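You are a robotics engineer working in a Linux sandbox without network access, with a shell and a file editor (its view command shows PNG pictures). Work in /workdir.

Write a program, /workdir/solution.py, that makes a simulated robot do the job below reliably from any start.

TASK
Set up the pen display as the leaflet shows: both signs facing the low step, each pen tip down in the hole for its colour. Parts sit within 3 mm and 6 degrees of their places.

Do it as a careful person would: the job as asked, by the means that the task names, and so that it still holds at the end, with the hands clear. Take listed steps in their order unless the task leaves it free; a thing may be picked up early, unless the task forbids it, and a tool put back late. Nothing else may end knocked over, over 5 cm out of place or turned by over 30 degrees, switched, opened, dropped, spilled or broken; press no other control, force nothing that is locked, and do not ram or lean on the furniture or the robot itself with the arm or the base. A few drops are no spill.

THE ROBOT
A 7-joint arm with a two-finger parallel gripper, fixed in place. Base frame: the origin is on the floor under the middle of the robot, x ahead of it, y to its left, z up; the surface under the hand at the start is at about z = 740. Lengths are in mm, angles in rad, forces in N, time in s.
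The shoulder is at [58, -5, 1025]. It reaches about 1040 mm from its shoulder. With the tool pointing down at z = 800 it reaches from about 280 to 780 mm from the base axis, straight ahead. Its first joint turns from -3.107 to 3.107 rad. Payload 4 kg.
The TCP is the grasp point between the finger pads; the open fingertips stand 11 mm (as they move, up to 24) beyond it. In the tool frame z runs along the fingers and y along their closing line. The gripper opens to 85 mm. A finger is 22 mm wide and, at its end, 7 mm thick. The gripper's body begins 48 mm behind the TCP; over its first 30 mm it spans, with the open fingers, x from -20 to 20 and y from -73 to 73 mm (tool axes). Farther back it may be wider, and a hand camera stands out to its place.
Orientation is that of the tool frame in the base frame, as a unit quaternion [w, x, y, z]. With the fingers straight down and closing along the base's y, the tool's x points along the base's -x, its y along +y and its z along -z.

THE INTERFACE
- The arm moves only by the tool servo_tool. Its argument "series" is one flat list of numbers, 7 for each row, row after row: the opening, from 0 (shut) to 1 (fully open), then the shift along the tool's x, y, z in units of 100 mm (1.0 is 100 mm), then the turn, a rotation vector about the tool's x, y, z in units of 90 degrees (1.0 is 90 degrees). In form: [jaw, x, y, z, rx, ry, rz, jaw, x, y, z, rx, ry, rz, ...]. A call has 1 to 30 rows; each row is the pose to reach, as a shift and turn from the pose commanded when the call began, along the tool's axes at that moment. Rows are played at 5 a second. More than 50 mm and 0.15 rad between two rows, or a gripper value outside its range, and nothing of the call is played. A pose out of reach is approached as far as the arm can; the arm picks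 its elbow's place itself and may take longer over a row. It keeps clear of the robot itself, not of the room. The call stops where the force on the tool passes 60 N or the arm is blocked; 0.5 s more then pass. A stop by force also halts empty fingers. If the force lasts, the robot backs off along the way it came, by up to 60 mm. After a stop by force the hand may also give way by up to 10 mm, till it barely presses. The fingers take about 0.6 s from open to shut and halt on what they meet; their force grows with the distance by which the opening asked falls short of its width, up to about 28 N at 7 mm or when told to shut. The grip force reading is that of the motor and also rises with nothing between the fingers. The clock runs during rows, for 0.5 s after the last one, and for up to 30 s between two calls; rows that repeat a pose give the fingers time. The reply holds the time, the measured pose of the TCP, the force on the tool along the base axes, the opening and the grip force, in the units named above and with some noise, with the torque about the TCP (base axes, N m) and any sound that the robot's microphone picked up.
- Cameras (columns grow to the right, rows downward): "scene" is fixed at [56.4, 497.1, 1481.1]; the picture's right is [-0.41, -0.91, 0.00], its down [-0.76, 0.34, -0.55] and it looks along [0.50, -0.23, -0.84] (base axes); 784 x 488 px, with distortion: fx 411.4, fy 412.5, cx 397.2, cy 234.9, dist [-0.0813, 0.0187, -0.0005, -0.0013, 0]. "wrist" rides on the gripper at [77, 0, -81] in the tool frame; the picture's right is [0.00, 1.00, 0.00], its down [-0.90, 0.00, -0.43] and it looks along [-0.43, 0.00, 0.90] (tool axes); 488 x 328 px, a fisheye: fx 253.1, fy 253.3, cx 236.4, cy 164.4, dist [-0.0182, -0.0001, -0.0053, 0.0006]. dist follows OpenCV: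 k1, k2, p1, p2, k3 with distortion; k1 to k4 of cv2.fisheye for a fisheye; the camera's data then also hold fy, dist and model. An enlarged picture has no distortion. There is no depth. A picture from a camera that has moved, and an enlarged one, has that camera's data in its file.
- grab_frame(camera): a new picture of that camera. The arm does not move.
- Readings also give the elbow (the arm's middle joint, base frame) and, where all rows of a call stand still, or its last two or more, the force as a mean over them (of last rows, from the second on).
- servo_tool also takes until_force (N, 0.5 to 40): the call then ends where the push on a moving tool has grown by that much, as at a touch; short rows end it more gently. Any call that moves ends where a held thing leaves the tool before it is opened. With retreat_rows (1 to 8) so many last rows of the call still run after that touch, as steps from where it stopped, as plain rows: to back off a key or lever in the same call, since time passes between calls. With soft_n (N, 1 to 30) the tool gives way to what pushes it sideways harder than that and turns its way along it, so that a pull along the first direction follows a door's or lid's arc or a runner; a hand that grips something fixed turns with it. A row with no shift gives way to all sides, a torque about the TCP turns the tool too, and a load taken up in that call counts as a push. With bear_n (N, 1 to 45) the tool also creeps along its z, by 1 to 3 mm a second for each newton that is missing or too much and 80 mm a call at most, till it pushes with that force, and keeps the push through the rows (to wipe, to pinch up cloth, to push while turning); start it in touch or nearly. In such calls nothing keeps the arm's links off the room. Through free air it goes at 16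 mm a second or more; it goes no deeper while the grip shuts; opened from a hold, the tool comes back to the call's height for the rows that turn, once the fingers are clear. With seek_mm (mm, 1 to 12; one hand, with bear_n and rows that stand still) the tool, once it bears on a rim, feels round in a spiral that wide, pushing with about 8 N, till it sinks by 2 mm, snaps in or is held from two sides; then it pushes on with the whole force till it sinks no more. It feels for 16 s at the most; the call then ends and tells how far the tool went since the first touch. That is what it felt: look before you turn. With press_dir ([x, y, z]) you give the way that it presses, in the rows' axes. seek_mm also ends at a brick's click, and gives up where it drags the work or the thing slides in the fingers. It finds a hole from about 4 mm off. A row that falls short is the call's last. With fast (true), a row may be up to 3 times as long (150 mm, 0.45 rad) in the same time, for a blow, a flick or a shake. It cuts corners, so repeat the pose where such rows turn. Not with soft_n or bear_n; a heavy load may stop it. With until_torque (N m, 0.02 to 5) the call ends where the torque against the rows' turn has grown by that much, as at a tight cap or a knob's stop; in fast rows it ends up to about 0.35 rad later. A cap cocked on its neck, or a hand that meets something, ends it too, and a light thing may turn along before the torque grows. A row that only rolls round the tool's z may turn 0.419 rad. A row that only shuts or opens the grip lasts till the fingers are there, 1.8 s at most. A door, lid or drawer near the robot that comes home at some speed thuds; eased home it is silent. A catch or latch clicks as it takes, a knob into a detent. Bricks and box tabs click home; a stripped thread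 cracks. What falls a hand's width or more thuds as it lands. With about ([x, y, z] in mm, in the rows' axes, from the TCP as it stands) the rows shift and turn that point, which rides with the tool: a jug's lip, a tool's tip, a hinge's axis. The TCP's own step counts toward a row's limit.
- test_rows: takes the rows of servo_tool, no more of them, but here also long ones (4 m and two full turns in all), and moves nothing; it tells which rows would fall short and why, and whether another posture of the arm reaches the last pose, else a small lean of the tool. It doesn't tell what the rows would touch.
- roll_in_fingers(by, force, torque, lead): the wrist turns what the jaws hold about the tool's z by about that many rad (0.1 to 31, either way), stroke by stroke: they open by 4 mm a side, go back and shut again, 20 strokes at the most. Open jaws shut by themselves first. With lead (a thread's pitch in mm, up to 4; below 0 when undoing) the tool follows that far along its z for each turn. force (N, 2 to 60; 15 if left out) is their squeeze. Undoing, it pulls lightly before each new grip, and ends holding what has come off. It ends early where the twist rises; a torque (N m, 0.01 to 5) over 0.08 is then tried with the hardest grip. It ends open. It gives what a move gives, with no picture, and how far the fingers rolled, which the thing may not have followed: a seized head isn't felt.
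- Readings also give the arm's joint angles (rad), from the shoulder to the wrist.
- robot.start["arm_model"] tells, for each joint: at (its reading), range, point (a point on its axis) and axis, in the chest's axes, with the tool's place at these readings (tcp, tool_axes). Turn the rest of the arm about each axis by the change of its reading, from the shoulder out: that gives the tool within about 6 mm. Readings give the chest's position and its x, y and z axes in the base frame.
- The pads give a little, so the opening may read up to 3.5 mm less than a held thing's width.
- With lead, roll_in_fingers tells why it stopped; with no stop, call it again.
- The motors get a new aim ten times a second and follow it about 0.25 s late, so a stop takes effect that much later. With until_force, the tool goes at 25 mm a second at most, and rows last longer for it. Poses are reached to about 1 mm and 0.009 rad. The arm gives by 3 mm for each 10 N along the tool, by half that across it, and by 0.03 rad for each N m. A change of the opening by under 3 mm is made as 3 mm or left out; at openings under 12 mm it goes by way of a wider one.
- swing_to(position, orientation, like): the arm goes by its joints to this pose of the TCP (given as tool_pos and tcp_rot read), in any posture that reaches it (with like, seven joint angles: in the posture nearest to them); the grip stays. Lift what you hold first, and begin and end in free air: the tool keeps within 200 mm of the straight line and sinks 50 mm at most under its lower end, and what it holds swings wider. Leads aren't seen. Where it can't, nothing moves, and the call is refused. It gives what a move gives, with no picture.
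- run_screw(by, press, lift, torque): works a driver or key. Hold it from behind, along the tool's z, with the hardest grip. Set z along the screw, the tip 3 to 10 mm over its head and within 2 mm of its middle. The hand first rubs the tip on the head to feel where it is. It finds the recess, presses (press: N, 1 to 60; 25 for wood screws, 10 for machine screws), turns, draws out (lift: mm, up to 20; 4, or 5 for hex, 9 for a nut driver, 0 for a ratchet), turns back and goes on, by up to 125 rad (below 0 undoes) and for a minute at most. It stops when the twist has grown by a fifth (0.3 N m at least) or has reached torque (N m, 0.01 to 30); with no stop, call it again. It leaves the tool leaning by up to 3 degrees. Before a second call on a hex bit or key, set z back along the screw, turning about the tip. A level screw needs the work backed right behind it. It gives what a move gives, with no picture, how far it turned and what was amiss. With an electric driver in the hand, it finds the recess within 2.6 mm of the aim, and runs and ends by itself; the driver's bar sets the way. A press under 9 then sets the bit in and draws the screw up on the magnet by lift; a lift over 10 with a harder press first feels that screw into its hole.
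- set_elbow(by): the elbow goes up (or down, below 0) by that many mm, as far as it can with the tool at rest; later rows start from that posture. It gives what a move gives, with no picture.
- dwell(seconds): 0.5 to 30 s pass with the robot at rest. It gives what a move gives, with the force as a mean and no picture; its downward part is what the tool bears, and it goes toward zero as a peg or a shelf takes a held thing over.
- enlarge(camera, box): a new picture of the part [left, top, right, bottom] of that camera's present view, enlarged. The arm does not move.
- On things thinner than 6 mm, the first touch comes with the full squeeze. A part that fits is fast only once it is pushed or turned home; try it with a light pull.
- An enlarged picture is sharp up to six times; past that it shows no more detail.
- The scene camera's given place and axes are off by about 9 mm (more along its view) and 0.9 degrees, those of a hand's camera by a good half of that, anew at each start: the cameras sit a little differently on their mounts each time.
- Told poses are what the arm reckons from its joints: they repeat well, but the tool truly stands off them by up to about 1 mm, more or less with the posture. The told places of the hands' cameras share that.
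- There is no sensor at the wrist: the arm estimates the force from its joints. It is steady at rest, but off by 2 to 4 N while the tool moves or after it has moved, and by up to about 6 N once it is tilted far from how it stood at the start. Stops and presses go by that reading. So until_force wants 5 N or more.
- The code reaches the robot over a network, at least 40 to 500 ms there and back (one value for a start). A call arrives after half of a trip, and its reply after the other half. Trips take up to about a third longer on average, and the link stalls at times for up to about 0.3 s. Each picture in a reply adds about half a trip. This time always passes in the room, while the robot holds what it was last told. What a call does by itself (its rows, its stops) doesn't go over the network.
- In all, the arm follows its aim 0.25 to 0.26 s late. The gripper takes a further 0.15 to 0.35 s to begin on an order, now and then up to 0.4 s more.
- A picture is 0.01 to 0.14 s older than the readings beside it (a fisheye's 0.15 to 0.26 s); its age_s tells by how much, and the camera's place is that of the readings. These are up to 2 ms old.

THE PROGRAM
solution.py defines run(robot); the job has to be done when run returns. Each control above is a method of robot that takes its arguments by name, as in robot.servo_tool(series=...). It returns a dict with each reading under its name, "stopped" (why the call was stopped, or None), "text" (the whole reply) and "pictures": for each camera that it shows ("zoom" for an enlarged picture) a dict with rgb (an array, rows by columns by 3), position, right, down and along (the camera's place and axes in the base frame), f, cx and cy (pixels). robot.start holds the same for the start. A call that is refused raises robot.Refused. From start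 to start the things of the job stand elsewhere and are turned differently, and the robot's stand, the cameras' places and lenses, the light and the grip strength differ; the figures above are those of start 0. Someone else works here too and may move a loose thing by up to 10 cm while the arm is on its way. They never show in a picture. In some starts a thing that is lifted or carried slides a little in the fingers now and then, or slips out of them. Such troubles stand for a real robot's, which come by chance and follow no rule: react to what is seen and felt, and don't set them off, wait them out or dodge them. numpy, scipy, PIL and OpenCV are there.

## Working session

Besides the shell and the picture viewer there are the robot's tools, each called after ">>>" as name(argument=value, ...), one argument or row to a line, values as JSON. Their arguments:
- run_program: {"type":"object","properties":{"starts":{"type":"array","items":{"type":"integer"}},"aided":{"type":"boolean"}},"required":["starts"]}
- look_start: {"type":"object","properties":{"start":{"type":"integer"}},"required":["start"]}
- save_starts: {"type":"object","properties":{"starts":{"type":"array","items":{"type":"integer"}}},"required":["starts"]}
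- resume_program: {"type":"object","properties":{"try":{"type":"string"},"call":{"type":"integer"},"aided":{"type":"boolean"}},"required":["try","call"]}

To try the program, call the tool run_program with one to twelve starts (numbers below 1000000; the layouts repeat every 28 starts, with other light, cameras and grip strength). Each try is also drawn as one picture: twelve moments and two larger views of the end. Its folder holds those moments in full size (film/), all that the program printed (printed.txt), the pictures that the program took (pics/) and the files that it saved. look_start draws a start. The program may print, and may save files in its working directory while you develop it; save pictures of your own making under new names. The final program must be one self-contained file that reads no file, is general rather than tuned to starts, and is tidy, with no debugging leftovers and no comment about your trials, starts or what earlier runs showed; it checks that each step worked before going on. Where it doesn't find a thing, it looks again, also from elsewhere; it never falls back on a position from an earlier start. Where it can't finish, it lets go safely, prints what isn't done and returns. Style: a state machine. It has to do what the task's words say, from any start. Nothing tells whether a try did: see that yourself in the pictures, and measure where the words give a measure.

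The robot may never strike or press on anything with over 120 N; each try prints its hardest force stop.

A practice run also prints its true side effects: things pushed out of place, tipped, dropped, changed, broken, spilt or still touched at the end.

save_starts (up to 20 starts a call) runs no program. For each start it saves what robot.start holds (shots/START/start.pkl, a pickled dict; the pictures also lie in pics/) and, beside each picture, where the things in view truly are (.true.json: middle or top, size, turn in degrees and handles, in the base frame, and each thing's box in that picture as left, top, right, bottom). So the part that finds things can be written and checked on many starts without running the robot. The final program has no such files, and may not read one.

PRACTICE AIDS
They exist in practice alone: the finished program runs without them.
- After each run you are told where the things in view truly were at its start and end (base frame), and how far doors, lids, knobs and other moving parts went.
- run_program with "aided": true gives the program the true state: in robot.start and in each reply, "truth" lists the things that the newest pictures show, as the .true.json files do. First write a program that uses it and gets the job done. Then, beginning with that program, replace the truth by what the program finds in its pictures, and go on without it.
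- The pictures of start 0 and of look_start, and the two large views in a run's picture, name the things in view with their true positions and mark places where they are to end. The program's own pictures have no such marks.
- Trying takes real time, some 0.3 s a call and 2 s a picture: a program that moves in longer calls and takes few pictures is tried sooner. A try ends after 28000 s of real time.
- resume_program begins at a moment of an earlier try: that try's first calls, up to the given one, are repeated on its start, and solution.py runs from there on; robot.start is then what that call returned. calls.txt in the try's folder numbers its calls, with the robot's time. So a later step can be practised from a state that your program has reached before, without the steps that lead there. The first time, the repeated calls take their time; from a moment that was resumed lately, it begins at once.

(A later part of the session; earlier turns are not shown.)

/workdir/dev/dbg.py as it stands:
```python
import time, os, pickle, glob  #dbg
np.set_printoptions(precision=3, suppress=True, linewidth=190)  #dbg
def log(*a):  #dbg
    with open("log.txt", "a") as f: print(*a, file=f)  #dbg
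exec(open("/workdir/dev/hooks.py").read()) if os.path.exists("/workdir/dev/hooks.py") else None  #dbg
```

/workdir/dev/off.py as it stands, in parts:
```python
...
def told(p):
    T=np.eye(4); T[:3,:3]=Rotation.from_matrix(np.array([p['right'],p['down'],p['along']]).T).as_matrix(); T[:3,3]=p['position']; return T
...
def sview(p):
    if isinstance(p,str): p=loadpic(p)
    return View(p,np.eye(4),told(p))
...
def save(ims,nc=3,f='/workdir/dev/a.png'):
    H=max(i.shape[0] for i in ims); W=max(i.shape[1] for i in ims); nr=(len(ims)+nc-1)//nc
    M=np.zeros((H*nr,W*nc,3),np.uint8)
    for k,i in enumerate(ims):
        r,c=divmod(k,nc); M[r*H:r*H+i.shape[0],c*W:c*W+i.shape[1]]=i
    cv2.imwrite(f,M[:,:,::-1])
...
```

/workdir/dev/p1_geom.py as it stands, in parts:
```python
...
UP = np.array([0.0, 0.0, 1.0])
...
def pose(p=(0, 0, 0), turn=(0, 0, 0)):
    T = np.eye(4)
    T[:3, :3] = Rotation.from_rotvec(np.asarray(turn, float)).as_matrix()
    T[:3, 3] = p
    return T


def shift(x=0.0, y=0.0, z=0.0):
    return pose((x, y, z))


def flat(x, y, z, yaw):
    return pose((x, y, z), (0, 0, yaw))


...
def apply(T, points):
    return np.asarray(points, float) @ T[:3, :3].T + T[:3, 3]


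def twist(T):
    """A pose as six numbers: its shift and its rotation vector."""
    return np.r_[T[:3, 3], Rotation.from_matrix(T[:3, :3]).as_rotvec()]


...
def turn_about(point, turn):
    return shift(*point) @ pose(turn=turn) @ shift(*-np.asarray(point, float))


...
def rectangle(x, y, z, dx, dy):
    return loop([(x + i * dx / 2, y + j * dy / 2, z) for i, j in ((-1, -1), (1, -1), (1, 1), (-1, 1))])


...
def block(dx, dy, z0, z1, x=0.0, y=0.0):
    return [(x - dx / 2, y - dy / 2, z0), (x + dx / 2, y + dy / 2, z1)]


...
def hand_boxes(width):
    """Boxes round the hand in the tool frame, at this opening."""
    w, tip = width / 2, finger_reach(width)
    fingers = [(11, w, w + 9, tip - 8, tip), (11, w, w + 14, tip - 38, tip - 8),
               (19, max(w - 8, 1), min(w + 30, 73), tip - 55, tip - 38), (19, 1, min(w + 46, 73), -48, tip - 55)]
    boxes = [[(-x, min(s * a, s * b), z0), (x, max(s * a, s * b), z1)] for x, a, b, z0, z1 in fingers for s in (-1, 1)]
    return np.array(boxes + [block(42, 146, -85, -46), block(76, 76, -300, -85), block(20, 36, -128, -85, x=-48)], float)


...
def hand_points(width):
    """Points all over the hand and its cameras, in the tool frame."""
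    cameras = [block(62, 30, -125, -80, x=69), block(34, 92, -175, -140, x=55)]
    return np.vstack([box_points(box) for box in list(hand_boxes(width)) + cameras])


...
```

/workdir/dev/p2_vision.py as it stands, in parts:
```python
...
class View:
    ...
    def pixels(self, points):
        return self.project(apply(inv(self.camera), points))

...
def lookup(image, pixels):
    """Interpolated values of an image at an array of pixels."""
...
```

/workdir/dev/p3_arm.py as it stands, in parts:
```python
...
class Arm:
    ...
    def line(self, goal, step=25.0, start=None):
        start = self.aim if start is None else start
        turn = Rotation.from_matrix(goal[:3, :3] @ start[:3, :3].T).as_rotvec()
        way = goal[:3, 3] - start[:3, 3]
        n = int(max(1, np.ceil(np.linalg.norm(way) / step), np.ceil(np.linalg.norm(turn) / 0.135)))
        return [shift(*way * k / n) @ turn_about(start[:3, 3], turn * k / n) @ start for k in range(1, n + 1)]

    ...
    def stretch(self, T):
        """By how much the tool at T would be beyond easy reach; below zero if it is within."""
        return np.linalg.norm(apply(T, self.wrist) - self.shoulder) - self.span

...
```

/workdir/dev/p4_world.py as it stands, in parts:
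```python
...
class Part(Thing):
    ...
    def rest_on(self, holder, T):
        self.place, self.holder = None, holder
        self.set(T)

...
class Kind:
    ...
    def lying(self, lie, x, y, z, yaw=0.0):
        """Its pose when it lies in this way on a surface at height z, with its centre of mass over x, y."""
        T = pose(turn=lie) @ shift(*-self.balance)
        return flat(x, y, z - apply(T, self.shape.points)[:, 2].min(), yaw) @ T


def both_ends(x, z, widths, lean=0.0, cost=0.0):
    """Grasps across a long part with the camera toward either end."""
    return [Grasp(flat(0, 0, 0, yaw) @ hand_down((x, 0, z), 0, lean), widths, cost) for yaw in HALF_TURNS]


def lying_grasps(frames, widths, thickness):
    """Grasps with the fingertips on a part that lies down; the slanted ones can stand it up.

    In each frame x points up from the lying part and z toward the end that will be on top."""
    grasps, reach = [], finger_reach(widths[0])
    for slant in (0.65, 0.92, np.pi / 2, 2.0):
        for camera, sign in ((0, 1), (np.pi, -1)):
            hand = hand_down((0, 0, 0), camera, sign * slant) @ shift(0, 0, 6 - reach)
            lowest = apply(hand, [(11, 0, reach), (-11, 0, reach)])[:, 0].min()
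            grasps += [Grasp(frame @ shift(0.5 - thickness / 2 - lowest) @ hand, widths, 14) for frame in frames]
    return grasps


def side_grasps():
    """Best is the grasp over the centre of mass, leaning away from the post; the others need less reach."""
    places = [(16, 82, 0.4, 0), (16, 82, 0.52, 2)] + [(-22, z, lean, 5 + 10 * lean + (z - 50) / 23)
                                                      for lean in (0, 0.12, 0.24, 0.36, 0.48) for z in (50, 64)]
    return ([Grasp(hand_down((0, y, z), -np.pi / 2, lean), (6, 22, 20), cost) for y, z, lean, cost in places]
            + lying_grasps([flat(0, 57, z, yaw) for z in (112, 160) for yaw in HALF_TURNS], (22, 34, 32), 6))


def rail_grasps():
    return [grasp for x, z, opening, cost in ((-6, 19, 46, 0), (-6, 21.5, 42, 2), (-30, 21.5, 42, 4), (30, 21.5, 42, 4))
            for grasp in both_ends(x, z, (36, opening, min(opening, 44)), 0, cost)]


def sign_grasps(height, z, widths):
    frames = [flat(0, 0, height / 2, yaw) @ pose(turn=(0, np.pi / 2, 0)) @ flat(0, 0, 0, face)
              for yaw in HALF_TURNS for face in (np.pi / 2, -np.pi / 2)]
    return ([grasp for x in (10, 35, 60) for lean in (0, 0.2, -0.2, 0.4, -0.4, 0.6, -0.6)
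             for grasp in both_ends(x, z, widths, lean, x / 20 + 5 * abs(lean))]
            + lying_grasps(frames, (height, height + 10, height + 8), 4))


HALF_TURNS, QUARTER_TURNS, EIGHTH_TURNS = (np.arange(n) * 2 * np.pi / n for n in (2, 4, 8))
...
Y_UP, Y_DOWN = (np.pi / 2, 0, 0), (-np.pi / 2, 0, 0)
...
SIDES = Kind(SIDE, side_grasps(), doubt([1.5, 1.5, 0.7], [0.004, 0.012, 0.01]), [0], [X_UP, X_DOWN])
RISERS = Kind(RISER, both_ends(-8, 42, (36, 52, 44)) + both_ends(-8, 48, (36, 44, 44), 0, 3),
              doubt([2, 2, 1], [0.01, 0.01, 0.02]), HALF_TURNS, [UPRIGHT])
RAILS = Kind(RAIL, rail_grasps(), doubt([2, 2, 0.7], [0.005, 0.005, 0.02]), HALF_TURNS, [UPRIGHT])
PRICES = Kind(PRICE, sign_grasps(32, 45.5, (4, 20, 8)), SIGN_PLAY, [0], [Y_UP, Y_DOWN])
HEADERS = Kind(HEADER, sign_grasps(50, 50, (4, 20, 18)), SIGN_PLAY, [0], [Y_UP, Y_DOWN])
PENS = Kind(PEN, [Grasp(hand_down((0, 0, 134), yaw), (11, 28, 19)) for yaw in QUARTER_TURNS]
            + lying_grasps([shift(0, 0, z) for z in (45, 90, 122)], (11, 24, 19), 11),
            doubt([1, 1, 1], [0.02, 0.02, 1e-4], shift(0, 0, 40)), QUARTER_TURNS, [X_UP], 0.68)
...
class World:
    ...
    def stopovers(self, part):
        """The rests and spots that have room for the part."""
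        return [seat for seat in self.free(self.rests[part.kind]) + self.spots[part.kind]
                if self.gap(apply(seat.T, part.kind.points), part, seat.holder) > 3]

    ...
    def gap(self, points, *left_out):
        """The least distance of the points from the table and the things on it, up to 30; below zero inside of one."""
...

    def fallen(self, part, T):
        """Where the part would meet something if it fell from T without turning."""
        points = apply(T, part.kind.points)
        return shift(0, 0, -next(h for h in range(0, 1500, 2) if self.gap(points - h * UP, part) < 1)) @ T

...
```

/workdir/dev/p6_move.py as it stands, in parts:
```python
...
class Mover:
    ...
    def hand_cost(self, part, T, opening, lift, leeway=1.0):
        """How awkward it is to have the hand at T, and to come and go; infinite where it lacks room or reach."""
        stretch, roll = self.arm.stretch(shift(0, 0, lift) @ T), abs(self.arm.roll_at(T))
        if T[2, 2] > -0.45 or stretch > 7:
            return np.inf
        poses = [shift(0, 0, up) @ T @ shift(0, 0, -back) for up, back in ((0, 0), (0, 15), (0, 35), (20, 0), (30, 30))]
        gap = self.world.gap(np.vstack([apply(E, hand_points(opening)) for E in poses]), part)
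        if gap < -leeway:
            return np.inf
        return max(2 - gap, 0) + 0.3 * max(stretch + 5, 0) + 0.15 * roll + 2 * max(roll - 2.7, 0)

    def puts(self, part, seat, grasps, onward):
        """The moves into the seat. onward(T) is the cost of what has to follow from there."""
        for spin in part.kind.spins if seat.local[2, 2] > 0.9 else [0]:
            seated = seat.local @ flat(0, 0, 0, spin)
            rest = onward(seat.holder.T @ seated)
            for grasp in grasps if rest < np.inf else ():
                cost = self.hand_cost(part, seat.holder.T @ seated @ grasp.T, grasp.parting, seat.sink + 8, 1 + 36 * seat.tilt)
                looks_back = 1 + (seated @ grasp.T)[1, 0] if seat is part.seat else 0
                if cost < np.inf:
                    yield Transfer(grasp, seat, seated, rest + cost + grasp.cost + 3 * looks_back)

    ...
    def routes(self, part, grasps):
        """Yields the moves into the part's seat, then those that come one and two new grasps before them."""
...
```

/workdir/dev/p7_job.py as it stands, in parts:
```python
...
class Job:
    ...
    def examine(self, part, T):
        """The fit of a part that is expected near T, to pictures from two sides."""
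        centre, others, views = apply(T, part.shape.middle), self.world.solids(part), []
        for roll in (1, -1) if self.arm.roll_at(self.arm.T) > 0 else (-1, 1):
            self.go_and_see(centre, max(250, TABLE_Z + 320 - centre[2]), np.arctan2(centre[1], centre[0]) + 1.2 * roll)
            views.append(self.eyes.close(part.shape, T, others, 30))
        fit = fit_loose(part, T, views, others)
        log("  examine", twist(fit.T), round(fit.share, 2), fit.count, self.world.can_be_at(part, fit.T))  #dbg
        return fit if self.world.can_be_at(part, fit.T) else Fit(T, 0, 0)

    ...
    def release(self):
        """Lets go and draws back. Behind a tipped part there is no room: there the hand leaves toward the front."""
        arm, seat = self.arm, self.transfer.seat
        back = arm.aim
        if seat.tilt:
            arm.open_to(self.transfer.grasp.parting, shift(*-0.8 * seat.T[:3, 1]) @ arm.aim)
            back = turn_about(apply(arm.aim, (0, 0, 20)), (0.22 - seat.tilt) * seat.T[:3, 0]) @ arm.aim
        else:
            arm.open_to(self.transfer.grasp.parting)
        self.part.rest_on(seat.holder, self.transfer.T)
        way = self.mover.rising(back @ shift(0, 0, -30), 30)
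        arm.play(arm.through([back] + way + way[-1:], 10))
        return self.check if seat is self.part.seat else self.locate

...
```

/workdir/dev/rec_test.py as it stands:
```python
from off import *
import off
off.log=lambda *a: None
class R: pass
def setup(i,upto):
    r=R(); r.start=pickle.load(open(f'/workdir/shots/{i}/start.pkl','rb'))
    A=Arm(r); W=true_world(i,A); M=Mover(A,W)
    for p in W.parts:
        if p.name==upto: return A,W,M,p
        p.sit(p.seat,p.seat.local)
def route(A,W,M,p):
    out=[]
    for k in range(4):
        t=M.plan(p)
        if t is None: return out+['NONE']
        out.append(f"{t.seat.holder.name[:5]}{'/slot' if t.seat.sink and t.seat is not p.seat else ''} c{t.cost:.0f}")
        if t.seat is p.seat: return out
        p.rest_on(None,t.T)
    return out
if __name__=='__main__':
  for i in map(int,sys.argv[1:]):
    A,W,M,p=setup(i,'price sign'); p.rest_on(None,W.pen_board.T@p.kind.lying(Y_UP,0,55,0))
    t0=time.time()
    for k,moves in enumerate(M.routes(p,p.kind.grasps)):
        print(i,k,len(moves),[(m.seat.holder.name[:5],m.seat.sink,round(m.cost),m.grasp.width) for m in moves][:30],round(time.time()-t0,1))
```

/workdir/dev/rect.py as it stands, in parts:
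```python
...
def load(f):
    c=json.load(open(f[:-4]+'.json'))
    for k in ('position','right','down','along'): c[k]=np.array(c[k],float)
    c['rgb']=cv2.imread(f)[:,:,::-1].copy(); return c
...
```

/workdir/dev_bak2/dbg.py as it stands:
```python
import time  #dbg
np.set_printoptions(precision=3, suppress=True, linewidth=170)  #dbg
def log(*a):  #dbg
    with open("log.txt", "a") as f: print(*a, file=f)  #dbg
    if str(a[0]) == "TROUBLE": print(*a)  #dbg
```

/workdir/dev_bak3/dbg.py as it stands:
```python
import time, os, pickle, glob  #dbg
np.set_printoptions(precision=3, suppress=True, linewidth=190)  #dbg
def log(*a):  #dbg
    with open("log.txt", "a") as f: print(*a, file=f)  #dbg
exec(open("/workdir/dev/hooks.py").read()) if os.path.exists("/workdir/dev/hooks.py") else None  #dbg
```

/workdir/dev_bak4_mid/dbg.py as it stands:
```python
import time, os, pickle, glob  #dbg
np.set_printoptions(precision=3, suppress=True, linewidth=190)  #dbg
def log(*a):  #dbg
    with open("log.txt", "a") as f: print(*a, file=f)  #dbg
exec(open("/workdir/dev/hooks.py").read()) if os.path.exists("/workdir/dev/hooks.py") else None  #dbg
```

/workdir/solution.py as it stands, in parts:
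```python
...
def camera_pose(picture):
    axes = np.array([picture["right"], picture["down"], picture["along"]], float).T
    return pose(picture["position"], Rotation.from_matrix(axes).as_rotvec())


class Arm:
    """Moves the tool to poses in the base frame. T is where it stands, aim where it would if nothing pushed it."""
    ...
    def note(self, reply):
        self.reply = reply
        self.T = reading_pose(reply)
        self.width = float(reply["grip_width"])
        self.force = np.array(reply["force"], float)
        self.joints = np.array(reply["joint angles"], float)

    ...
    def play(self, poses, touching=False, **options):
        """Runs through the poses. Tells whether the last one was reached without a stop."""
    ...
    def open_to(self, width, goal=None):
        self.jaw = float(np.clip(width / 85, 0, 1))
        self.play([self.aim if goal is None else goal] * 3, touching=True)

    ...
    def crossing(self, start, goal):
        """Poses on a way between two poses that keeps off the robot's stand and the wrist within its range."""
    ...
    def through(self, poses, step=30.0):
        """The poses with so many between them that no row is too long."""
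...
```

```bash
cd /workdir/dev; cat > t.py <<'EOF'
from rec_test import *
for i in (22,23):
    A,W,M,p=setup(i,'price sign'); p.rest_on(None,W.pen_board.T@p.kind.lying(Y_UP,0,55,0))
    for k,moves in enumerate(M.routes(p,p.kind.grasps)):
        for m in moves:
            if m.grasp.width>20:
                T=p.T@m.grasp.T
                print(i,k,m.seat.holder.name,m.seat.sink,round(m.cost),'g',m.grasp.T[:3,3],'z',T[:3,2],'cam',T[2,0].round(2),'stretch',A.stretch(shift(0,0,11)@T).round(),'gap',W.gap(apply(T,hand_points(m.grasp.opening)),p).round(1),M.hand_cost(p,T,m.grasp.opening,11))
    print([ (s.sink) for s in W.stopovers(p)])
EOF
python3 t.py
```

```text
22 2 parts board 14 28 g [-10.091 -23.19   16.   ] z [ 0.413 -0.443  0.796] cam -0.61 stretch 30.0 gap -264.9 inf
22 2 parts board 14 28 g [-13.261 -20.969  16.   ] z [ 0.543 -0.582  0.605] cam -0.8 stretch -19.0 gap -212.8 inf
22 2 parts board 14 28 g [-13.261  20.969  16.   ] z [ 0.543 -0.582 -0.605] cam -0.8 stretch -189.0 gap -2.6 inf
22 2 parts board 14 28 g [-13.261  20.969  16.   ] z [ 0.543 -0.582 -0.605] cam 0.8 stretch -189.0 gap -0.5 2.6496179467939767
22 2 parts board 14 28 g [-13.261 -20.969  16.   ] z [ 0.543 -0.582  0.605] cam 0.8 stretch -19.0 gap -212.8 inf
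22 2 parts board 14 28 g [-10.091 -23.19   16.   ] z [ 0.413 -0.443  0.796] cam 0.61 stretch 30.0 gap -264.9 inf
22 2 parts board 14 29 g [10.091 23.19  16.   ] z [-0.413  0.443 -0.796] cam 0.61 stretch 19.0 gap -0.5 inf
22 2 parts board 14 29 g [13.261 20.969 16.   ] z [-0.543  0.582 -0.605] cam 0.8 stretch 65.0 gap -0.5 inf
22 2 parts board 14 29 g [ 13.261 -20.969  16.   ] z [-0.543  0.582  0.605] cam 0.8 stretch 189.0 gap -212.8 inf
22 2 parts board 14 29 g [ 13.261 -20.969  16.   ] z [-0.543  0.582  0.605] cam -0.8 stretch 189.0 gap -212.8 inf
22 2 parts board 14 29 g [13.261 20.969 16.   ] z [-0.543  0.582 -0.605] cam -0.8 stretch 65.0 gap -0.5 inf
22 2 parts board 14 29 g [10.091 23.19  16.   ] z [-0.413  0.443 -0.796] cam -0.61 stretch 19.0 gap -0.5 inf
22 2 parts board 14 30 g [-10.091  23.19   16.   ] z [ 0.413 -0.443 -0.796] cam -0.61 stretch -180.0 gap -0.5 2.8152443611358944
22 2 parts board 14 31 g [ 10.091 -23.19   16.   ] z [-0.413  0.443  0.796] cam 0.61 stretch 184.0 gap -264.9 inf
[8, 0.0, 0.0, 0.0, 0.0, 0.0, 0.0, 0.0, 0.0, 0.0, 0.0, 0.0, 0.0, 0.0, 0.0, 0.0, 0.0, 14, 14, 14, 14]
23 2 parts board 14 28 g [-13.261  20.969  16.   ] z [ 0.522 -0.601 -0.605] cam -0.8 stretch -88.0 gap -0.5 inf
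23 2 parts board 14 28 g [-10.091  23.19   16.   ] z [ 0.397 -0.457 -0.796] cam -0.61 stretch -87.0 gap -0.5 2.7903823081001313
23 2 parts board 14 28 g [-10.091  23.19   16.   ] z [ 0.397 -0.457 -0.796] cam 0.61 stretch -87.0 gap -0.5 2.673879845752361
23 2 parts board 14 28 g [-13.261  20.969  16.   ] z [ 0.522 -0.601 -0.605] cam 0.8 stretch -88.0 gap -0.5 2.6744787079891372
[8, 0.0, 0.0, 0.0, 0.0, 0.0, 0.0, 0.0, 0.0, 0.0, 0.0, 0.0, 0.0, 0.0, 0.0, 0.0, 0.0, 14, 14, 14, 14]
```

```bash
cd /workdir/runs; python3 - <<'EOF'
import glob,re,numpy as np
for f in sorted(glob.glob('01[3-6]_*/log.txt')+glob.glob('022_*/log.txt')):
    cur=None; out=[]
    for l in open(f):
        m=re.match(r'\[(\d+)\] (\w+) (.*)',l)
        if m: cur=(m[2],m[3].strip()); first=True; continue
        if not cur: continue
        w=l.split()
        if not w: continue
        if cur[0] in('carry','insert') and w[0] in('steps','part') and '[' in l:
            d=np.array(l[l.index('[')+1:l.index(']')].split(),float)
            if d[2]<-1.8: out.append(f'{cur[1]}:{cur[0][0]}:{d[2]:.1f}')
        if w[0]=='felt': out.append(f'{cur[1]}:felt{float(w[1]):.1f}')
        if w[0]=='TROUBLE' and 'empty' in l: out.append(f'{cur[1]}:OUT({cur[0]} row {re.findall(r"row (\d+)",l)})')
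    print(f.split('/')[0],' '.join(out))
EOF
```

```text
013_start10 
013_start11 
013_start12 
013_start13 
013_start14 
013_start2 
013_start3 price sign:i:-2.3
013_start4 
013_start6 
013_start7 
013_start8 
013_start9 left side:i:-2.1 right side:i:-2.0 right side:i:-2.1 right side:i:-3.6 high rail:i:-2.3 high rail:i:-2.7
015_start1 riser:felt3.9
015_start2 
016_start15 left side:felt0.8 right side:felt13.0 header sign:felt12.5 header sign:felt12.6
016_start17 left side:felt12.7 left side:felt13.3
016_start18 left side:c:-2.0 right side:c:-1.8 riser:felt3.9 riser:i:-3.6 high rail:c:-3.9
016_start19 riser:OUT(carry row ['5']) low rail:c:-2.7 low rail:c:-1.9
016_start20 right side:i:-3.2 riser:c:-12.7
016_start22 right side:c:-16.3 low rail:c:-3.3 low rail:c:-3.4 high rail:c:-2.6
016_start23 left side:i:-2.7 riser:c:-1.9 low rail:OUT(carry row ['7'])
016_start25 right side:felt36.0 right side:felt17.5 right side:felt3.8 right side:i:-10.2 low rail:c:-2.6 low rail:c:-3.3 high rail:OUT(carry row [])
016_start26 left side:i:-2.5
016_start27 riser:felt2.4 riser:i:-2.1 low rail:c:-2.0 header sign:felt7.1
022_start17 high rail:OUT(carry row ['9'])
022_start19 
022_start20 
022_start22 right side:c:-5.5 riser:c:-5.0 riser:c:-5.8 riser:felt1.2 low rail:c:-3.6 low rail:c:-4.2 price sign:OUT(carry row ['6'])
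022_start23 price sign:OUT(carry row ['12'])
022_start25 right side:c:-11.3 riser:felt4.9 riser:i:-3.9
```

```bash
cd /workdir/dev; grep -n "^14[0-9] \|^15[0-9] " ../runs/022_start25/calls.txt | cut -c1-80 | head -30; ls ../runs/022_start25/pics | sed -n 1,200p | tr '\n' ' ' | cut -c1-1500; grep -n "price" ../runs/022_start25/log.txt
```

```text
140:140 318.6 s servo_tool
141:141 318.8 s enlarge
142:142 321.3 s servo_tool
143:143 323.6 s servo_tool
144:144 325.4 s servo_tool
145:145 326.7 s servo_tool
146:146 331.5 s servo_tool
147:147 333.2 s servo_tool
148:148 335.1 s servo_tool
149:149 335.3 s enlarge
150:150 335.8 s enlarge
151:151 340.7 s servo_tool
152:152 340.9 s enlarge
153:153 342.5 s servo_tool
154:154 345.6 s servo_tool
155:155 345.9 s enlarge
156:156 347.5 s servo_tool
157:157 350.5 s servo_tool
158:158 354.4 s servo_tool
159:159 354.6 s enlarge
000_scene.json 000_scene.png 000_wrist.json 000_wrist.png 004_wrist.json 004_wrist.png 005_zoom.json 005_zoom.png 008_wrist.json 008_wrist.png 009_zoom.json 009_zoom.png 012_wrist.json 012_wrist.png 013_zoom.json 013_zoom.png 015_zoom.json 015_zoom.png 018_zoom.json 018_zoom.png 021_zoom.json 021_zoom.png 024_zoom.json 024_zoom.png 028_zoom.json 028_zoom.png 032_wrist.json 032_wrist.png 035_zoom.json 035_zoom.png 040_zoom.json 040_zoom.png 046_zoom.json 046_zoom.png 058_zoom.json 058_zoom.png 059_zoom.json 059_zoom.png 061_zoom.json 061_zoom.png 065_zoom.json 065_zoom.png 069_zoom.json 069_zoom.png 075_zoom.json 075_zoom.png 086_zoom.json 086_zoom.png 087_zoom.json 087_zoom.png 090_zoom.json 090_zoom.png 093_zoom.json 093_zoom.png 097_zoom.json 097_zoom.png 100_zoom.json 100_zoom.png 110_zoom.json 110_zoom.png 111_zoom.json 111_zoom.png 116_zoom.json 116_zoom.png 119_zoom.json 119_zoom.png 122_zoom.json 122_zoom.png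 126_zoom.json 126_zoom.png 135_zoom.json 135_zoom.png 136_zoom.json 136_zoom.png 138_zoom.json 138_zoom.png 142_zoom.json 142_zoom.png 145_zoom.json 145_zoom.png 148_zoom.json 148_zoom.png 157_zoom.json 157_zoom.png 158_zoom.json 158_zoom.png 162_zoom.json 162_zoom.png 165_zoom.json 165_zoom.png 168_zoom.json 168_zoom.png 172_zoom.json 172_zoom.png 181_zoom.json 181_zoom.png 182_zoom.json 182_zoom.png 184_zoom.json 184_zoom.png 187_zoom.json 187_zoom.png 192_zoom.json 192_zoom.png 193_zoom.json 193_zoom.png 196_zoom.json 196_zoom.png 205_zoom.json 205_zoom.png 206
123:[311] approach price sign
127:[319] take price sign
129:[327] carry price sign
133:[341] insert price sign
138:[346] release price sign
139:[350] check price sign
143:[354] choose price sign
284:  inspect price sign [ 0.557  0.259 -0.112  0.006  0.     0.001] 0.76 375
```

```bash
cd /workdir/dev; cat p[0-9]_*.py dbg.py > ../solution.py; cat >> ../solution.py <<'EOF'
def run(robot):
    arm = Arm(robot); sc = robot.start["pictures"]["scene"]; C = camera_pose(sc)
    T = np.eye(4); T[:3, 0] = C[:3, 2]; T[:3, 2] = C[:3, 1]; T[:3, 1] = np.cross(T[:3, 2], T[:3, 0]); T[:3, 3] = C[:3, 3] + 450 * C[:3, 2]
    arm.play(arm.through(arm.crossing(arm.aim, shift(0, 0, 100) @ arm.aim)))
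    arm.play(arm.through(arm.crossing(arm.aim, T) + [T]))
    for w in (5, 44):
        arm.open_to(w); arm.open_to(w)
        r = robot.enlarge(camera="scene", box=[sc["cx"] - 85, sc["cy"] - 100, sc["cx"] + 85, sc["cy"] + 40])
        pickle.dump((r["pictures"]["zoom"], arm.T, arm.width), open(f"f{w}.pkl", "wb"))
EOF
```

```text
(no output)
```

>>> run_program(
  starts=[0],
  aided=true,
)

```text
start 0: the program ran to its end; ended at 17 s after 9 calls; force stops 0; side effects: none; picture: runs/023_start0/film.png
truly, at the start (base frame, mm): resin base middle [396.0, 83.0, 752.0], turned -9.0 degrees; stepped side middle [545.0, 426.0, 846.0], turned -105.0 degrees; stepped side middle [526.0, 354.0, 846.0], turned -105.0 degrees; riser block middle [526.0, 273.0, 777.0], turned 54.0 degrees; pen rail middle [367.0, 396.0, 770.0], turned -105.0 degrees; pen rail middle [422.0, 382.0, 770.0], turned -105.0 degrees; header sign middle [570.0, -180.0, 775.0], turned -90.0 degrees; price sign middle [505.0, -180.0, 766.0], turned -90.0 degrees; green click pen middle [365.0, -239.0, 830.0], turned -90.0 degrees; blue click pen middle [425.0, -179.0, 830.0], turned -90.0 degrees; purple click pen middle [364.0, -121.0, 830.0], turned -90.0 degrees; red click pen middle [424.0, -241.0, 830.0], turned -90.0 degrees; gold click pen middle [425.0, -119.0, 830.0], turned -90.0 degrees; pink click pen middle [365.0, -179.0, 830.0], turned -90.0 degrees; stand parts board middle [472.0, 368.0, 753.0], turned -105.0 degrees; pen display leaflet middle [773.0, 195.0, 873.0], turned -89.0 degrees
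truly, at the end (base frame, mm): resin base middle [396.0, 83.0, 752.0], turned -9.0 degrees; stepped side middle [545.0, 426.0, 846.0], turned -105.0 degrees; stepped side middle [526.0, 354.0, 846.0], turned -105.0 degrees; riser block middle [526.0, 273.0, 777.0], turned 54.0 degrees; pen rail middle [367.0, 396.0, 770.0], turned -105.0 degrees; pen rail middle [422.0, 382.0, 770.0], turned -105.0 degrees; header sign middle [570.0, -180.0, 775.0], turned -90.0 degrees; price sign middle [505.0, -180.0, 766.0], turned -90.0 degrees; green click pen middle [365.0, -239.0, 830.0], turned -90.0 degrees; blue click pen middle [425.0, -179.0, 830.0], turned -90.0 degrees; purple click pen middle [364.0, -121.0, 830.0], turned -90.0 degrees; red click pen middle [424.0, -241.0, 830.0], turned -90.0 degrees; gold click pen middle [425.0, -119.0, 830.0], turned -90.0 degrees; pink click pen middle [365.0, -179.0, 830.0], turned -90.0 degrees; stand parts board middle [472.0, 368.0, 753.0], turned -105.0 degrees
```

```bash
cd /workdir/dev; cat > t.py <<'EOF'
from off import *
ims=[]
for w in (5,44):
    p,T,width=pickle.load(open(f'../runs/023_start0/f{w}.pkl','rb'))
    v=sview(p); y,z=np.meshgrid(np.arange(-80,80,0.2),np.arange(-90,45,0.2))
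    pts=np.stack([0*y-11,y,z],-1)
    im=lookup(v.rgb,v.pixels(apply(T,pts))); im=(255*(im/255)**0.6).astype(np.uint8).copy()
    for yy in range(-80,80,10): cv2.line(im,((yy+80)*5,0),((yy+80)*5,10),(255,255,0),1)
    for b in hand_boxes(width)[:-2]:
        cv2.rectangle(im,(int((b[0,1]+80)*5),int((b[0,2]+90)*5)),(int((b[1,1]+80)*5),int((b[1,2]+90)*5)),(255,0,0),1)
    ims.append(im); print(width)
save(ims,2)
EOF
python3 t.py
```

```text
5.1
44.0
```

View /workdir/dev/a.png

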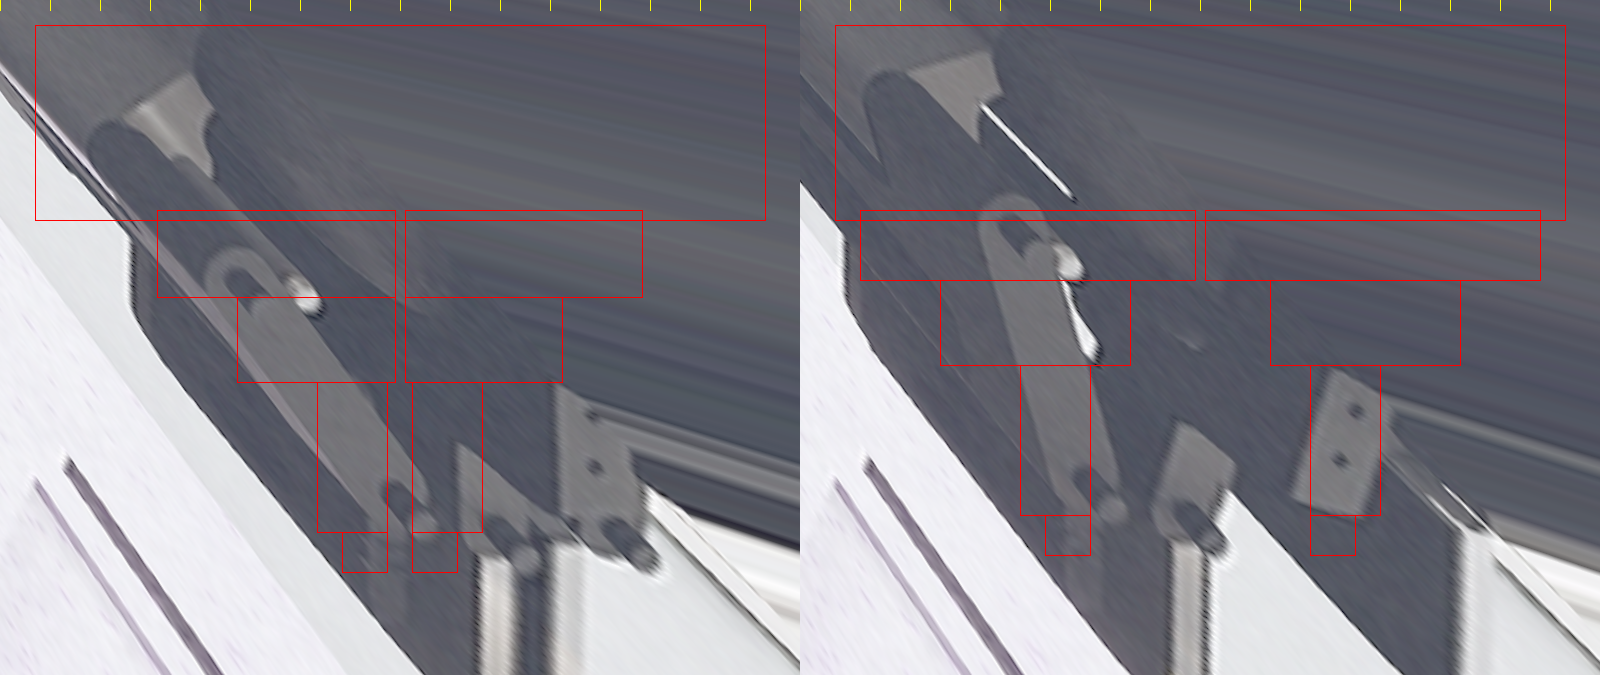

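```bash
cd /workdir/dev; python3 - <<'EOF'
from off import *
p,T,width=pickle.load(open('../runs/023_start0/f5.pkl','rb')); print(T); print(told(p))
print(open('../runs/023_start0/calls.txt').read())
EOF
cat p[0-9]_*.py dbg.py > ../solution.py; cat >> ../solution.py <<'EOF'
def run(robot):
    arm = Arm(robot); sc = robot.start["pictures"]["scene"]; C = camera_pose(sc)
    for sgn, down in ((1, C[:3, 1]), (-1, C[:3, 1]), (1, C[:3, 0]), (-1, C[:3, 0]), (1, -C[:3, 0]), (-1, -C[:3, 0])):
        T = np.eye(4); T[:3, 0] = sgn * C[:3, 2]; T[:3, 2] = down; T[:3, 1] = np.cross(T[:3, 2], T[:3, 0]); T[:3, 3] = C[:3, 3] + 420 * C[:3, 2]
        x, y, z, w = Rotation.from_matrix(T[:3, :3]).as_quat()
        try:
            arm.note(robot.swing_to(position=T[:3, 3].tolist(), orientation=[w, x, y, z])); arm.aim = arm.T
            break
        except Exception as e: print(e)
    for w in (5, 44):
        arm.open_to(w); arm.open_to(w)
        r = robot.enlarge(camera="scene", box=[sc["cx"] - 100, sc["cy"] - 100, sc["cx"] + 100, sc["cy"] + 100])
        pickle.dump((r["pictures"]["zoom"], arm.T, arm.width), open(f"f{w}.pkl", "wb"))
EOF
```

```text
[[   0.341    0.921   -0.19   338.3  ]
 [   0.794   -0.39    -0.466  277.8  ]
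 [  -0.503    0.008   -0.864 1108.7  ]
 [   0.       0.       0.       1.   ]]
[[  -0.412   -0.761    0.5     56.4  ]
 [  -0.911    0.345   -0.226  497.1  ]
 [   0.      -0.549   -0.836 1481.1  ]
 [   0.       0.       0.       1.   ]]
1 1.7 s servo_tool
2 6.7 s servo_tool
3 9.3 s servo_tool
4 11.2 s servo_tool
5 12.6 s servo_tool
6 12.8 s enlarge
7 14.7 s servo_tool
8 16.1 s servo_tool
9 16.3 s enlarge
```

>>> run_program(
  starts=[0],
  aided=true,
)

```text
start 0: the program ran to its end; ended at 19 s after 7 calls; force stops 0; side effects: none; picture: runs/024_start0/film.png
truly, at the start (base frame, mm): resin base middle [396.0, 83.0, 752.0], turned -9.0 degrees; stepped side middle [545.0, 426.0, 846.0], turned -105.0 degrees; stepped side middle [526.0, 354.0, 846.0], turned -105.0 degrees; riser block middle [526.0, 273.0, 777.0], turned 54.0 degrees; pen rail middle [367.0, 396.0, 770.0], turned -105.0 degrees; pen rail middle [422.0, 382.0, 770.0], turned -105.0 degrees; header sign middle [570.0, -180.0, 775.0], turned -90.0 degrees; price sign middle [505.0, -180.0, 766.0], turned -90.0 degrees; green click pen middle [365.0, -239.0, 830.0], turned -90.0 degrees; blue click pen middle [425.0, -179.0, 830.0], turned -90.0 degrees; purple click pen middle [364.0, -121.0, 830.0], turned -90.0 degrees; red click pen middle [424.0, -241.0, 830.0], turned -90.0 degrees; gold click pen middle [425.0, -119.0, 830.0], turned -90.0 degrees; pink click pen middle [365.0, -179.0, 830.0], turned -90.0 degrees; stand parts board middle [472.0, 368.0, 753.0], turned -105.0 degrees; pen display leaflet middle [773.0, 195.0, 873.0], turned -89.0 degrees
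truly, at the end (base frame, mm): resin base middle [396.0, 83.0, 752.0], turned -9.0 degrees; stepped side middle [545.0, 426.0, 846.0], turned -105.0 degrees; stepped side middle [526.0, 354.0, 846.0], turned -105.0 degrees; riser block middle [526.0, 273.0, 777.0], turned 54.0 degrees; pen rail middle [367.0, 396.0, 770.0], turned -105.0 degrees; pen rail middle [422.0, 382.0, 770.0], turned -105.0 degrees; header sign middle [570.0, -180.0, 775.0], turned -90.0 degrees; price sign middle [505.0, -180.0, 766.0], turned -90.0 degrees; green click pen middle [365.0, -239.0, 830.0], turned -90.0 degrees; blue click pen middle [425.0, -179.0, 830.0], turned -90.0 degrees; purple click pen middle [364.0, -121.0, 830.0], turned -90.0 degrees; red click pen middle [424.0, -241.0, 830.0], turned -90.0 degrees; gold click pen middle [425.0, -119.0, 830.0], turned -90.0 degrees; pink click pen middle [365.0, -179.0, 830.0], turned -90.0 degrees; stand parts board middle [472.0, 368.0, 753.0], turned -105.0 degrees
```

```bash
cd /workdir/dev; sed -i 's/023_/024_/; s/0\*y-11/0*y/' t.py; python3 t.py
```

```text
5.1
44.0
```

View /workdir/dev/a.png

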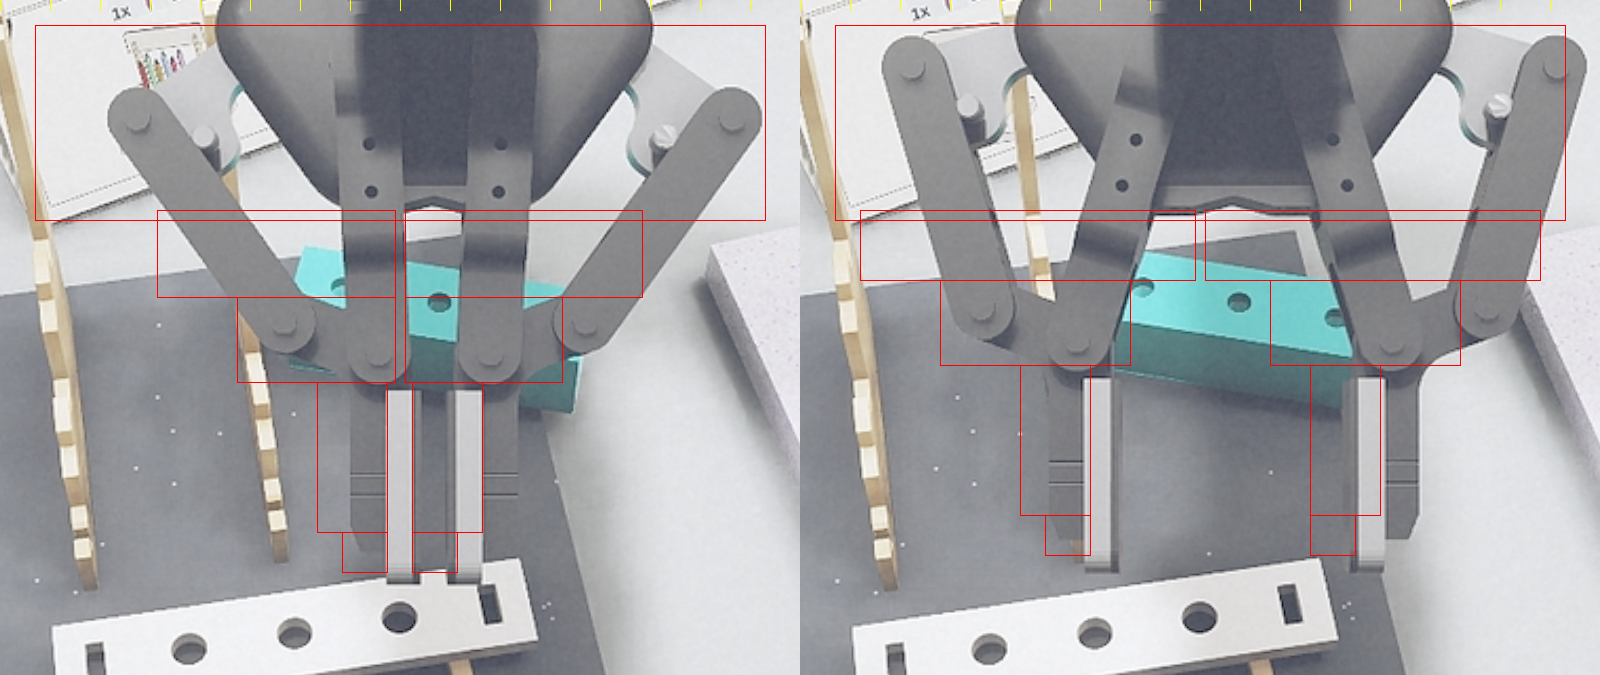

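```bash
cd /workdir/dev; python3 - <<'EOF'
s=open('p4_world.py').read()
s=s.replace("places = [(16, 82, 0.4, 0), (16, 82, 0.52, 2)] + [(-22, z, lean, 5 + 10 * lean + (z - 50) / 23)\n                                                      for lean in (0, 0.12, 0.24, 0.36, 0.48) for z in (50, 64)]",
"places = [(16, 72, 0.4, 0), (16, 72, 0.52, 2)] + [(-22, z, lean, 5 + 10 * lean + (z - 42) / 20)\n                                                      for lean in (0, 0.12, 0.24, 0.36, 0.48) for z in (42, 60)]")
s=s.replace('''    return [grasp for x, z, opening, cost in ((-6, 19, 46, 0), (-6, 21.5, 42, 2), (-30, 21.5, 42, 4), (30, 21.5, 42, 4))
            for grasp in both_ends(x, z, (36, opening, min(opening, 44)), 0, cost)]''',
'''    """Best is the deep grasp; the others need less room."""
    places = [(-6, 15.8, 45, 0), (-6, 21.5, 46, 3), (-6, 21.5, 42, 4), (-30, 21.5, 42, 6), (30, 21.5, 42, 6)]
    return [grasp for x, z, opening, cost in places for grasp in both_ends(x, z, (36, opening, min(opening, 44)), 0, cost)]''')
s=s.replace('''def sign_grasps(height, z, widths):
    frames = [flat(0, 0, height / 2, yaw) @ pose(turn=(0, np.pi / 2, 0)) @ flat(0, 0, 0, face)
              for yaw in HALF_TURNS for face in (np.pi / 2, -np.pi / 2)]
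    return ([grasp for x in (10, 35, 60) for lean in (0, 0.2, -0.2, 0.4, -0.4, 0.6, -0.6)
             for grasp in both_ends(x, z, widths, lean, x / 20 + 5 * abs(lean))]
            + lying_grasps(frames, (height, height + 10, height + 8), 4))''',
'''def sign_grasps(height, z, widths):
    grasps = [grasp for x in (4, 30, 55) for lean in (0, 0.2, -0.2, 0.4, -0.4, 0.6, -0.6)
              for grasp in both_ends(x, z + 8 * abs(lean), widths, lean, x / 20 + 5 * abs(lean))]
    for x in (0, 55):
        frames = [flat(0, 0, height / 2, yaw) @ pose((x, 0, 0), (0, np.pi / 2, 0)) @ flat(0, 0, 0, face)
                  for yaw in HALF_TURNS for face in (np.pi / 2, -np.pi / 2)]
        grasps += lying_grasps(frames, (height, height + 10, height + 8), 4, 14 + x / 10)
    return grasps''')
s=s.replace("def lying_grasps(frames, widths, thickness):","def lying_grasps(frames, widths, thickness, cost=14.0):").replace("@ hand, widths, 14) for frame in frames]","@ hand, widths, cost) for frame in frames]")
s=s.replace("both_ends(-8, 42, (36, 52, 44)) + both_ends(-8, 48, (36, 44, 44), 0, 3),","both_ends(-6, 30, (36, 52, 44)) + both_ends(-6, 42, (36, 48, 44), 0, 3) + both_ends(-6, 50, (36, 43, 44), 0, 6),")
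s=s.replace("sign_grasps(32, 45.5,","sign_grasps(32, 36,").replace("sign_grasps(50, 50,","sign_grasps(50, 41,")
s=s.replace('''    def fallen(self, part, T):''','''    def rested(self, part, T):
        """T made level and set onto the table or a holder, if the part is so near to lying there."""
        points = part.kind.points
        for lie in part.kind.lies:
            up = T[:3, :3] @ pose(turn=lie)[2, :3]
            if up[2] > np.cos(0.045):
                level = turn_about(apply(T, part.kind.balance), np.cross(up, UP)) @ T
                clearance = self.gap(apply(level, points) + 6 * UP, *self.parts) - 6 - 1.65 * (part.kind is PENS)
                if abs(clearance) < 4:
                    return shift(0, 0, -clearance) @ level
        return T

    def fallen(self, part, T):''')
open('p4_world.py','w').write(s)
s=open('p6_move.py').read()
s=s.replace("for up, back in ((0, 0), (0, 15), (0, 35), (20, 0), (30, 30))]","for up, back in ((1.5, 0), (1.5, 15), (6, 24), (20, 0), (30, 30))]")
open('p6_move.py','w').write(s)
s=open('p7_job.py').read()
s=s.replace("back = turn_about(apply(arm.aim, (0, 0, 20)), (0.22","back = turn_about(apply(seat.T, (0, 0, self.part.shape.high[2] - 2.5)), (0.22")
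s=s.replace('''        log("  examine", twist(fit.T)''','''        fit.T = self.world.rested(part, fit.T)
        log("  examine", twist(fit.T)''')
open('p7_job.py','w').write(s)
EOF
cat > t.py <<'EOF'
from rec_test import *
print(SIDES.balance)
for i in map(int,sys.argv[1:]):
    out=[]; t0=time.time()
    for name,ys,yaws in (('price sign',(5,19,55,75),(0,0.3)),('header sign',(60,79,131),(0.05,))):
      for y in ys:
        for yaw in yaws:
          A,W,M,p=setup(i,name); p.rest_on(None,W.pen_board.T@p.kind.lying(Y_UP if y>40 else Y_DOWN,3,y,0,yaw))
          r=route(A,W,M,p); out.append(f"{name[0]}{y}/{yaw}:{'NONE' if r[-1]=='NONE' else len(r)}")
    print(i,round(time.time()-t0),' '.join(out),flush=True)
EOF
python3 t.py 22 23 1 13 0 17 & python3 plan_test.py 0 1 2 13 17 22 23 25 2>&1 | grep -v Warn; wait
```

```text
[ 0.    21.679 53.472]
22 12 p5/0:NONE p5/0.3:NONE p19/0:NONE p19/0.3:NONE p55/0:NONE p55/0.3:NONE p75/0:NONE p75/0.3:NONE h60/0.05:2 h79/0.05:2 h131/0.05:2
23 11 p5/0:NONE p5/0.3:NONE p19/0:NONE p19/0.3:NONE p55/0:NONE p55/0.3:NONE p75/0:NONE p75/0.3:NONE h60/0.05:2 h79/0.05:2 h131/0.05:2
1 14 p5/0:NONE p5/0.3:NONE p19/0:NONE p19/0.3:NONE p55/0:NONE p55/0.3:NONE p75/0:NONE p75/0.3:NONE h60/0.05:3 h79/0.05:3 h131/0.05:3
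13 10 p5/0:NONE p5/0.3:NONE p19/0:NONE p19/0.3:NONE p55/0:NONE p55/0.3:NONE p75/0:NONE p75/0.3:NONE h60/0.05:2 h79/0.05:2 h131/0.05:2
0 11 p5/0:NONE p5/0.3:NONE p19/0:NONE p19/0.3:NONE p55/0:NONE p55/0.3:NONE p75/0:NONE p75/0.3:NONE h60/0.05:2 h79/0.05:2 h131/0.05:2
17 11 p5/0:NONE p5/0.3:NONE p19/0:NONE p19/0.3:NONE p55/0:NONE p55/0.3:NONE p75/0:NONE p75/0.3:NONE h60/0.05:2 h79/0.05:2 h131/0.05:2
  lean=max(np.arccos(-T[2,2]) for T in p)
0 12 ['price sign NO PLAN']
1 9 ['left side base g[0.0, -22.0, 42.0] lean 0.00 c5.8', 'price sign NO PLAN', 'header sign pen board g[4.0, 0.0, 46.0] lean 0.60 c7.8']
2 10 ['right side base g[0.0, 16.0, 72.0] lean 0.52 c2.4', 'price sign NO PLAN']
13 9 ['price sign NO PLAN', 'header sign base g[4.0, 0.0, 44.0] lean 0.40 c5.3']
17 10 ['price sign NO PLAN']
22 11 ['price sign NO PLAN']
23 10 ['price sign NO PLAN']
25 10 ['price sign NO PLAN']
```

```bash
cd /workdir/dev; python3 - <<'EOF'
s=open('p1_geom.py').read()
s=s.replace('''    return np.array(boxes + [block(42, 146, -85, -46), block(76, 76, -300, -85), block(20, 36, -128, -85, x=-48)], float)''',
'''    links = [block(42, 2 * min(w + 53, 73), -58, -46), block(42, 2 * min(w + 62, 73), -85, -58)]
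    return np.array(boxes + links + [block(76, 76, -300, -85), block(20, 36, -128, -85, x=-48)], float)''')
open('p1_geom.py','w').write(s)
s=open('p6_move.py').read()
s=s.replace('''                cost = self.hand_cost(part, seat.holder.T @ seated @ grasp.T, grasp.parting, seat.sink + 8, 1 + 36 * seat.tilt)
''','''                hand = seat.holder.T @ seated @ grasp.T
                cost = self.hand_cost(part, hand, grasp.parting, seat.sink + 8, 4.2 if seat.tilt else 1.0)
''')
open('p6_move.py','w').write(s)
EOF
cat > t2.py <<'EOF'
from rec_test import *
A,W,M,p=setup(22,'price sign')
for g in p.kind.grasps[:42:2]:
    T=p.seat.T@g.T
    pts=np.vstack([apply(shift(0,0,up)@T@shift(0,0,-back),hand_points(8)) for up,back in ((1.5, 0), (1.5, 15), (6, 24), (20, 0), (30, 30))])
    print(g.T[:3,3],np.arccos(-g.T[2,2]).round(1),{t.name:round(W.gap(pts,*[o for o in W.holders+W.parts if o is not t]),1) for t in W.parts[:5]})
EOF
python3 t2.py
```

```text
[ 4.  0. 36.] 0.0 {'left side': 30.0, 'right side': 30.0, 'riser': np.float64(26.0), 'low rail': np.float64(-3.9), 'high rail': np.float64(3.0)}
[ 4.   0.  37.6] 0.2 {'left side': 30.0, 'right side': 30.0, 'riser': np.float64(26.0), 'low rail': np.float64(-3.7), 'high rail': np.float64(3.0)}
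[ 4.   0.  37.6] 0.2 {'left side': 30.0, 'right side': 30.0, 'riser': np.float64(26.0), 'low rail': np.float64(-3.7), 'high rail': np.float64(3.0)}
[ 4.   0.  39.2] 0.4 {'left side': 30.0, 'right side': np.float64(18.0), 'riser': np.float64(26.0), 'low rail': np.float64(-3.9), 'high rail': np.float64(1.9)}
[ 4.   0.  39.2] 0.4 {'left side': np.float64(23.6), 'right side': 30.0, 'riser': np.float64(26.0), 'low rail': np.float64(-3.9), 'high rail': np.float64(1.9)}
[ 4.   0.  40.8] 0.6 {'left side': 30.0, 'right side': np.float64(7.0), 'riser': np.float64(26.0), 'low rail': np.float64(-4.0), 'high rail': np.float64(-2.3)}
[ 4.   0.  40.8] 0.6 {'left side': np.float64(12.6), 'right side': 30.0, 'riser': np.float64(26.0), 'low rail': np.float64(-4.0), 'high rail': np.float64(-2.3)}
[30.  0. 36.] 0.0 {'left side': 30.0, 'right side': np.float64(21.0), 'riser': np.float64(26.0), 'low rail': np.float64(-3.9), 'high rail': np.float64(3.0)}
[30.   0.  37.6] 0.2 {'left side': 30.0, 'right side': np.float64(9.9), 'riser': np.float64(26.0), 'low rail': np.float64(-3.7), 'high rail': np.float64(3.0)}
[30.   0.  37.6] 0.2 {'left side': 30.0, 'right side': np.float64(26.1), 'riser': np.float64(26.0), 'low rail': np.float64(-3.7), 'high rail': np.float64(3.0)}
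[30.   0.  39.2] 0.4 {'left side': 30.0, 'right side': np.float64(4.0), 'riser': np.float64(26.0), 'low rail': np.float64(-3.9), 'high rail': np.float64(1.9)}
[30.   0.  39.2] 0.4 {'left side': 30.0, 'right side': np.float64(22.4), 'riser': np.float64(26.0), 'low rail': np.float64(-3.9), 'high rail': np.float64(1.9)}
[30.   0.  40.8] 0.6 {'left side': 30.0, 'right side': np.float64(-1.0), 'riser': np.float64(26.0), 'low rail': np.float64(-4.0), 'high rail': np.float64(-2.3)}
[30.   0.  40.8] 0.6 {'left side': np.float64(20.7), 'right side': np.float64(19.2), 'riser': np.float64(26.0), 'low rail': np.float64(-4.0), 'high rail': np.float64(-2.3)}
[55.  0. 36.] 0.0 {'left side': 30.0, 'right side': np.float64(-2.0), 'riser': np.float64(26.0), 'low rail': np.float64(-3.9), 'high rail': np.float64(3.0)}
[55.   0.  37.6] 0.2 {'left side': 30.0, 'right side': np.float64(-1.7), 'riser': np.float64(26.0), 'low rail': np.float64(-3.7), 'high rail': np.float64(3.0)}
[55.   0.  37.6] 0.2 {'left side': 30.0, 'right side': np.float64(1.1), 'riser': np.float64(26.0), 'low rail': np.float64(-3.7), 'high rail': np.float64(3.0)}
[55.   0.  39.2] 0.4 {'left side': 30.0, 'right side': np.float64(-2.2), 'riser': np.float64(26.0), 'low rail': np.float64(-3.9), 'high rail': np.float64(3.0)}
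[55.   0.  39.2] 0.4 {'left side': 30.0, 'right side': np.float64(-2.0), 'riser': np.float64(26.0), 'low rail': np.float64(-3.9), 'high rail': np.float64(1.9)}
[55.   0.  40.8] 0.6 {'left side': 30.0, 'right side': np.float64(-1.7), 'riser': np.float64(26.0), 'low rail': np.float64(-4.0), 'high rail': np.float64(3.0)}
[55.   0.  40.8] 0.6 {'left side': np.float64(28.8), 'right side': np.float64(-2.0), 'riser': np.float64(26.0), 'low rail': np.float64(-4.0), 'high rail': np.float64(-2.3)}
```

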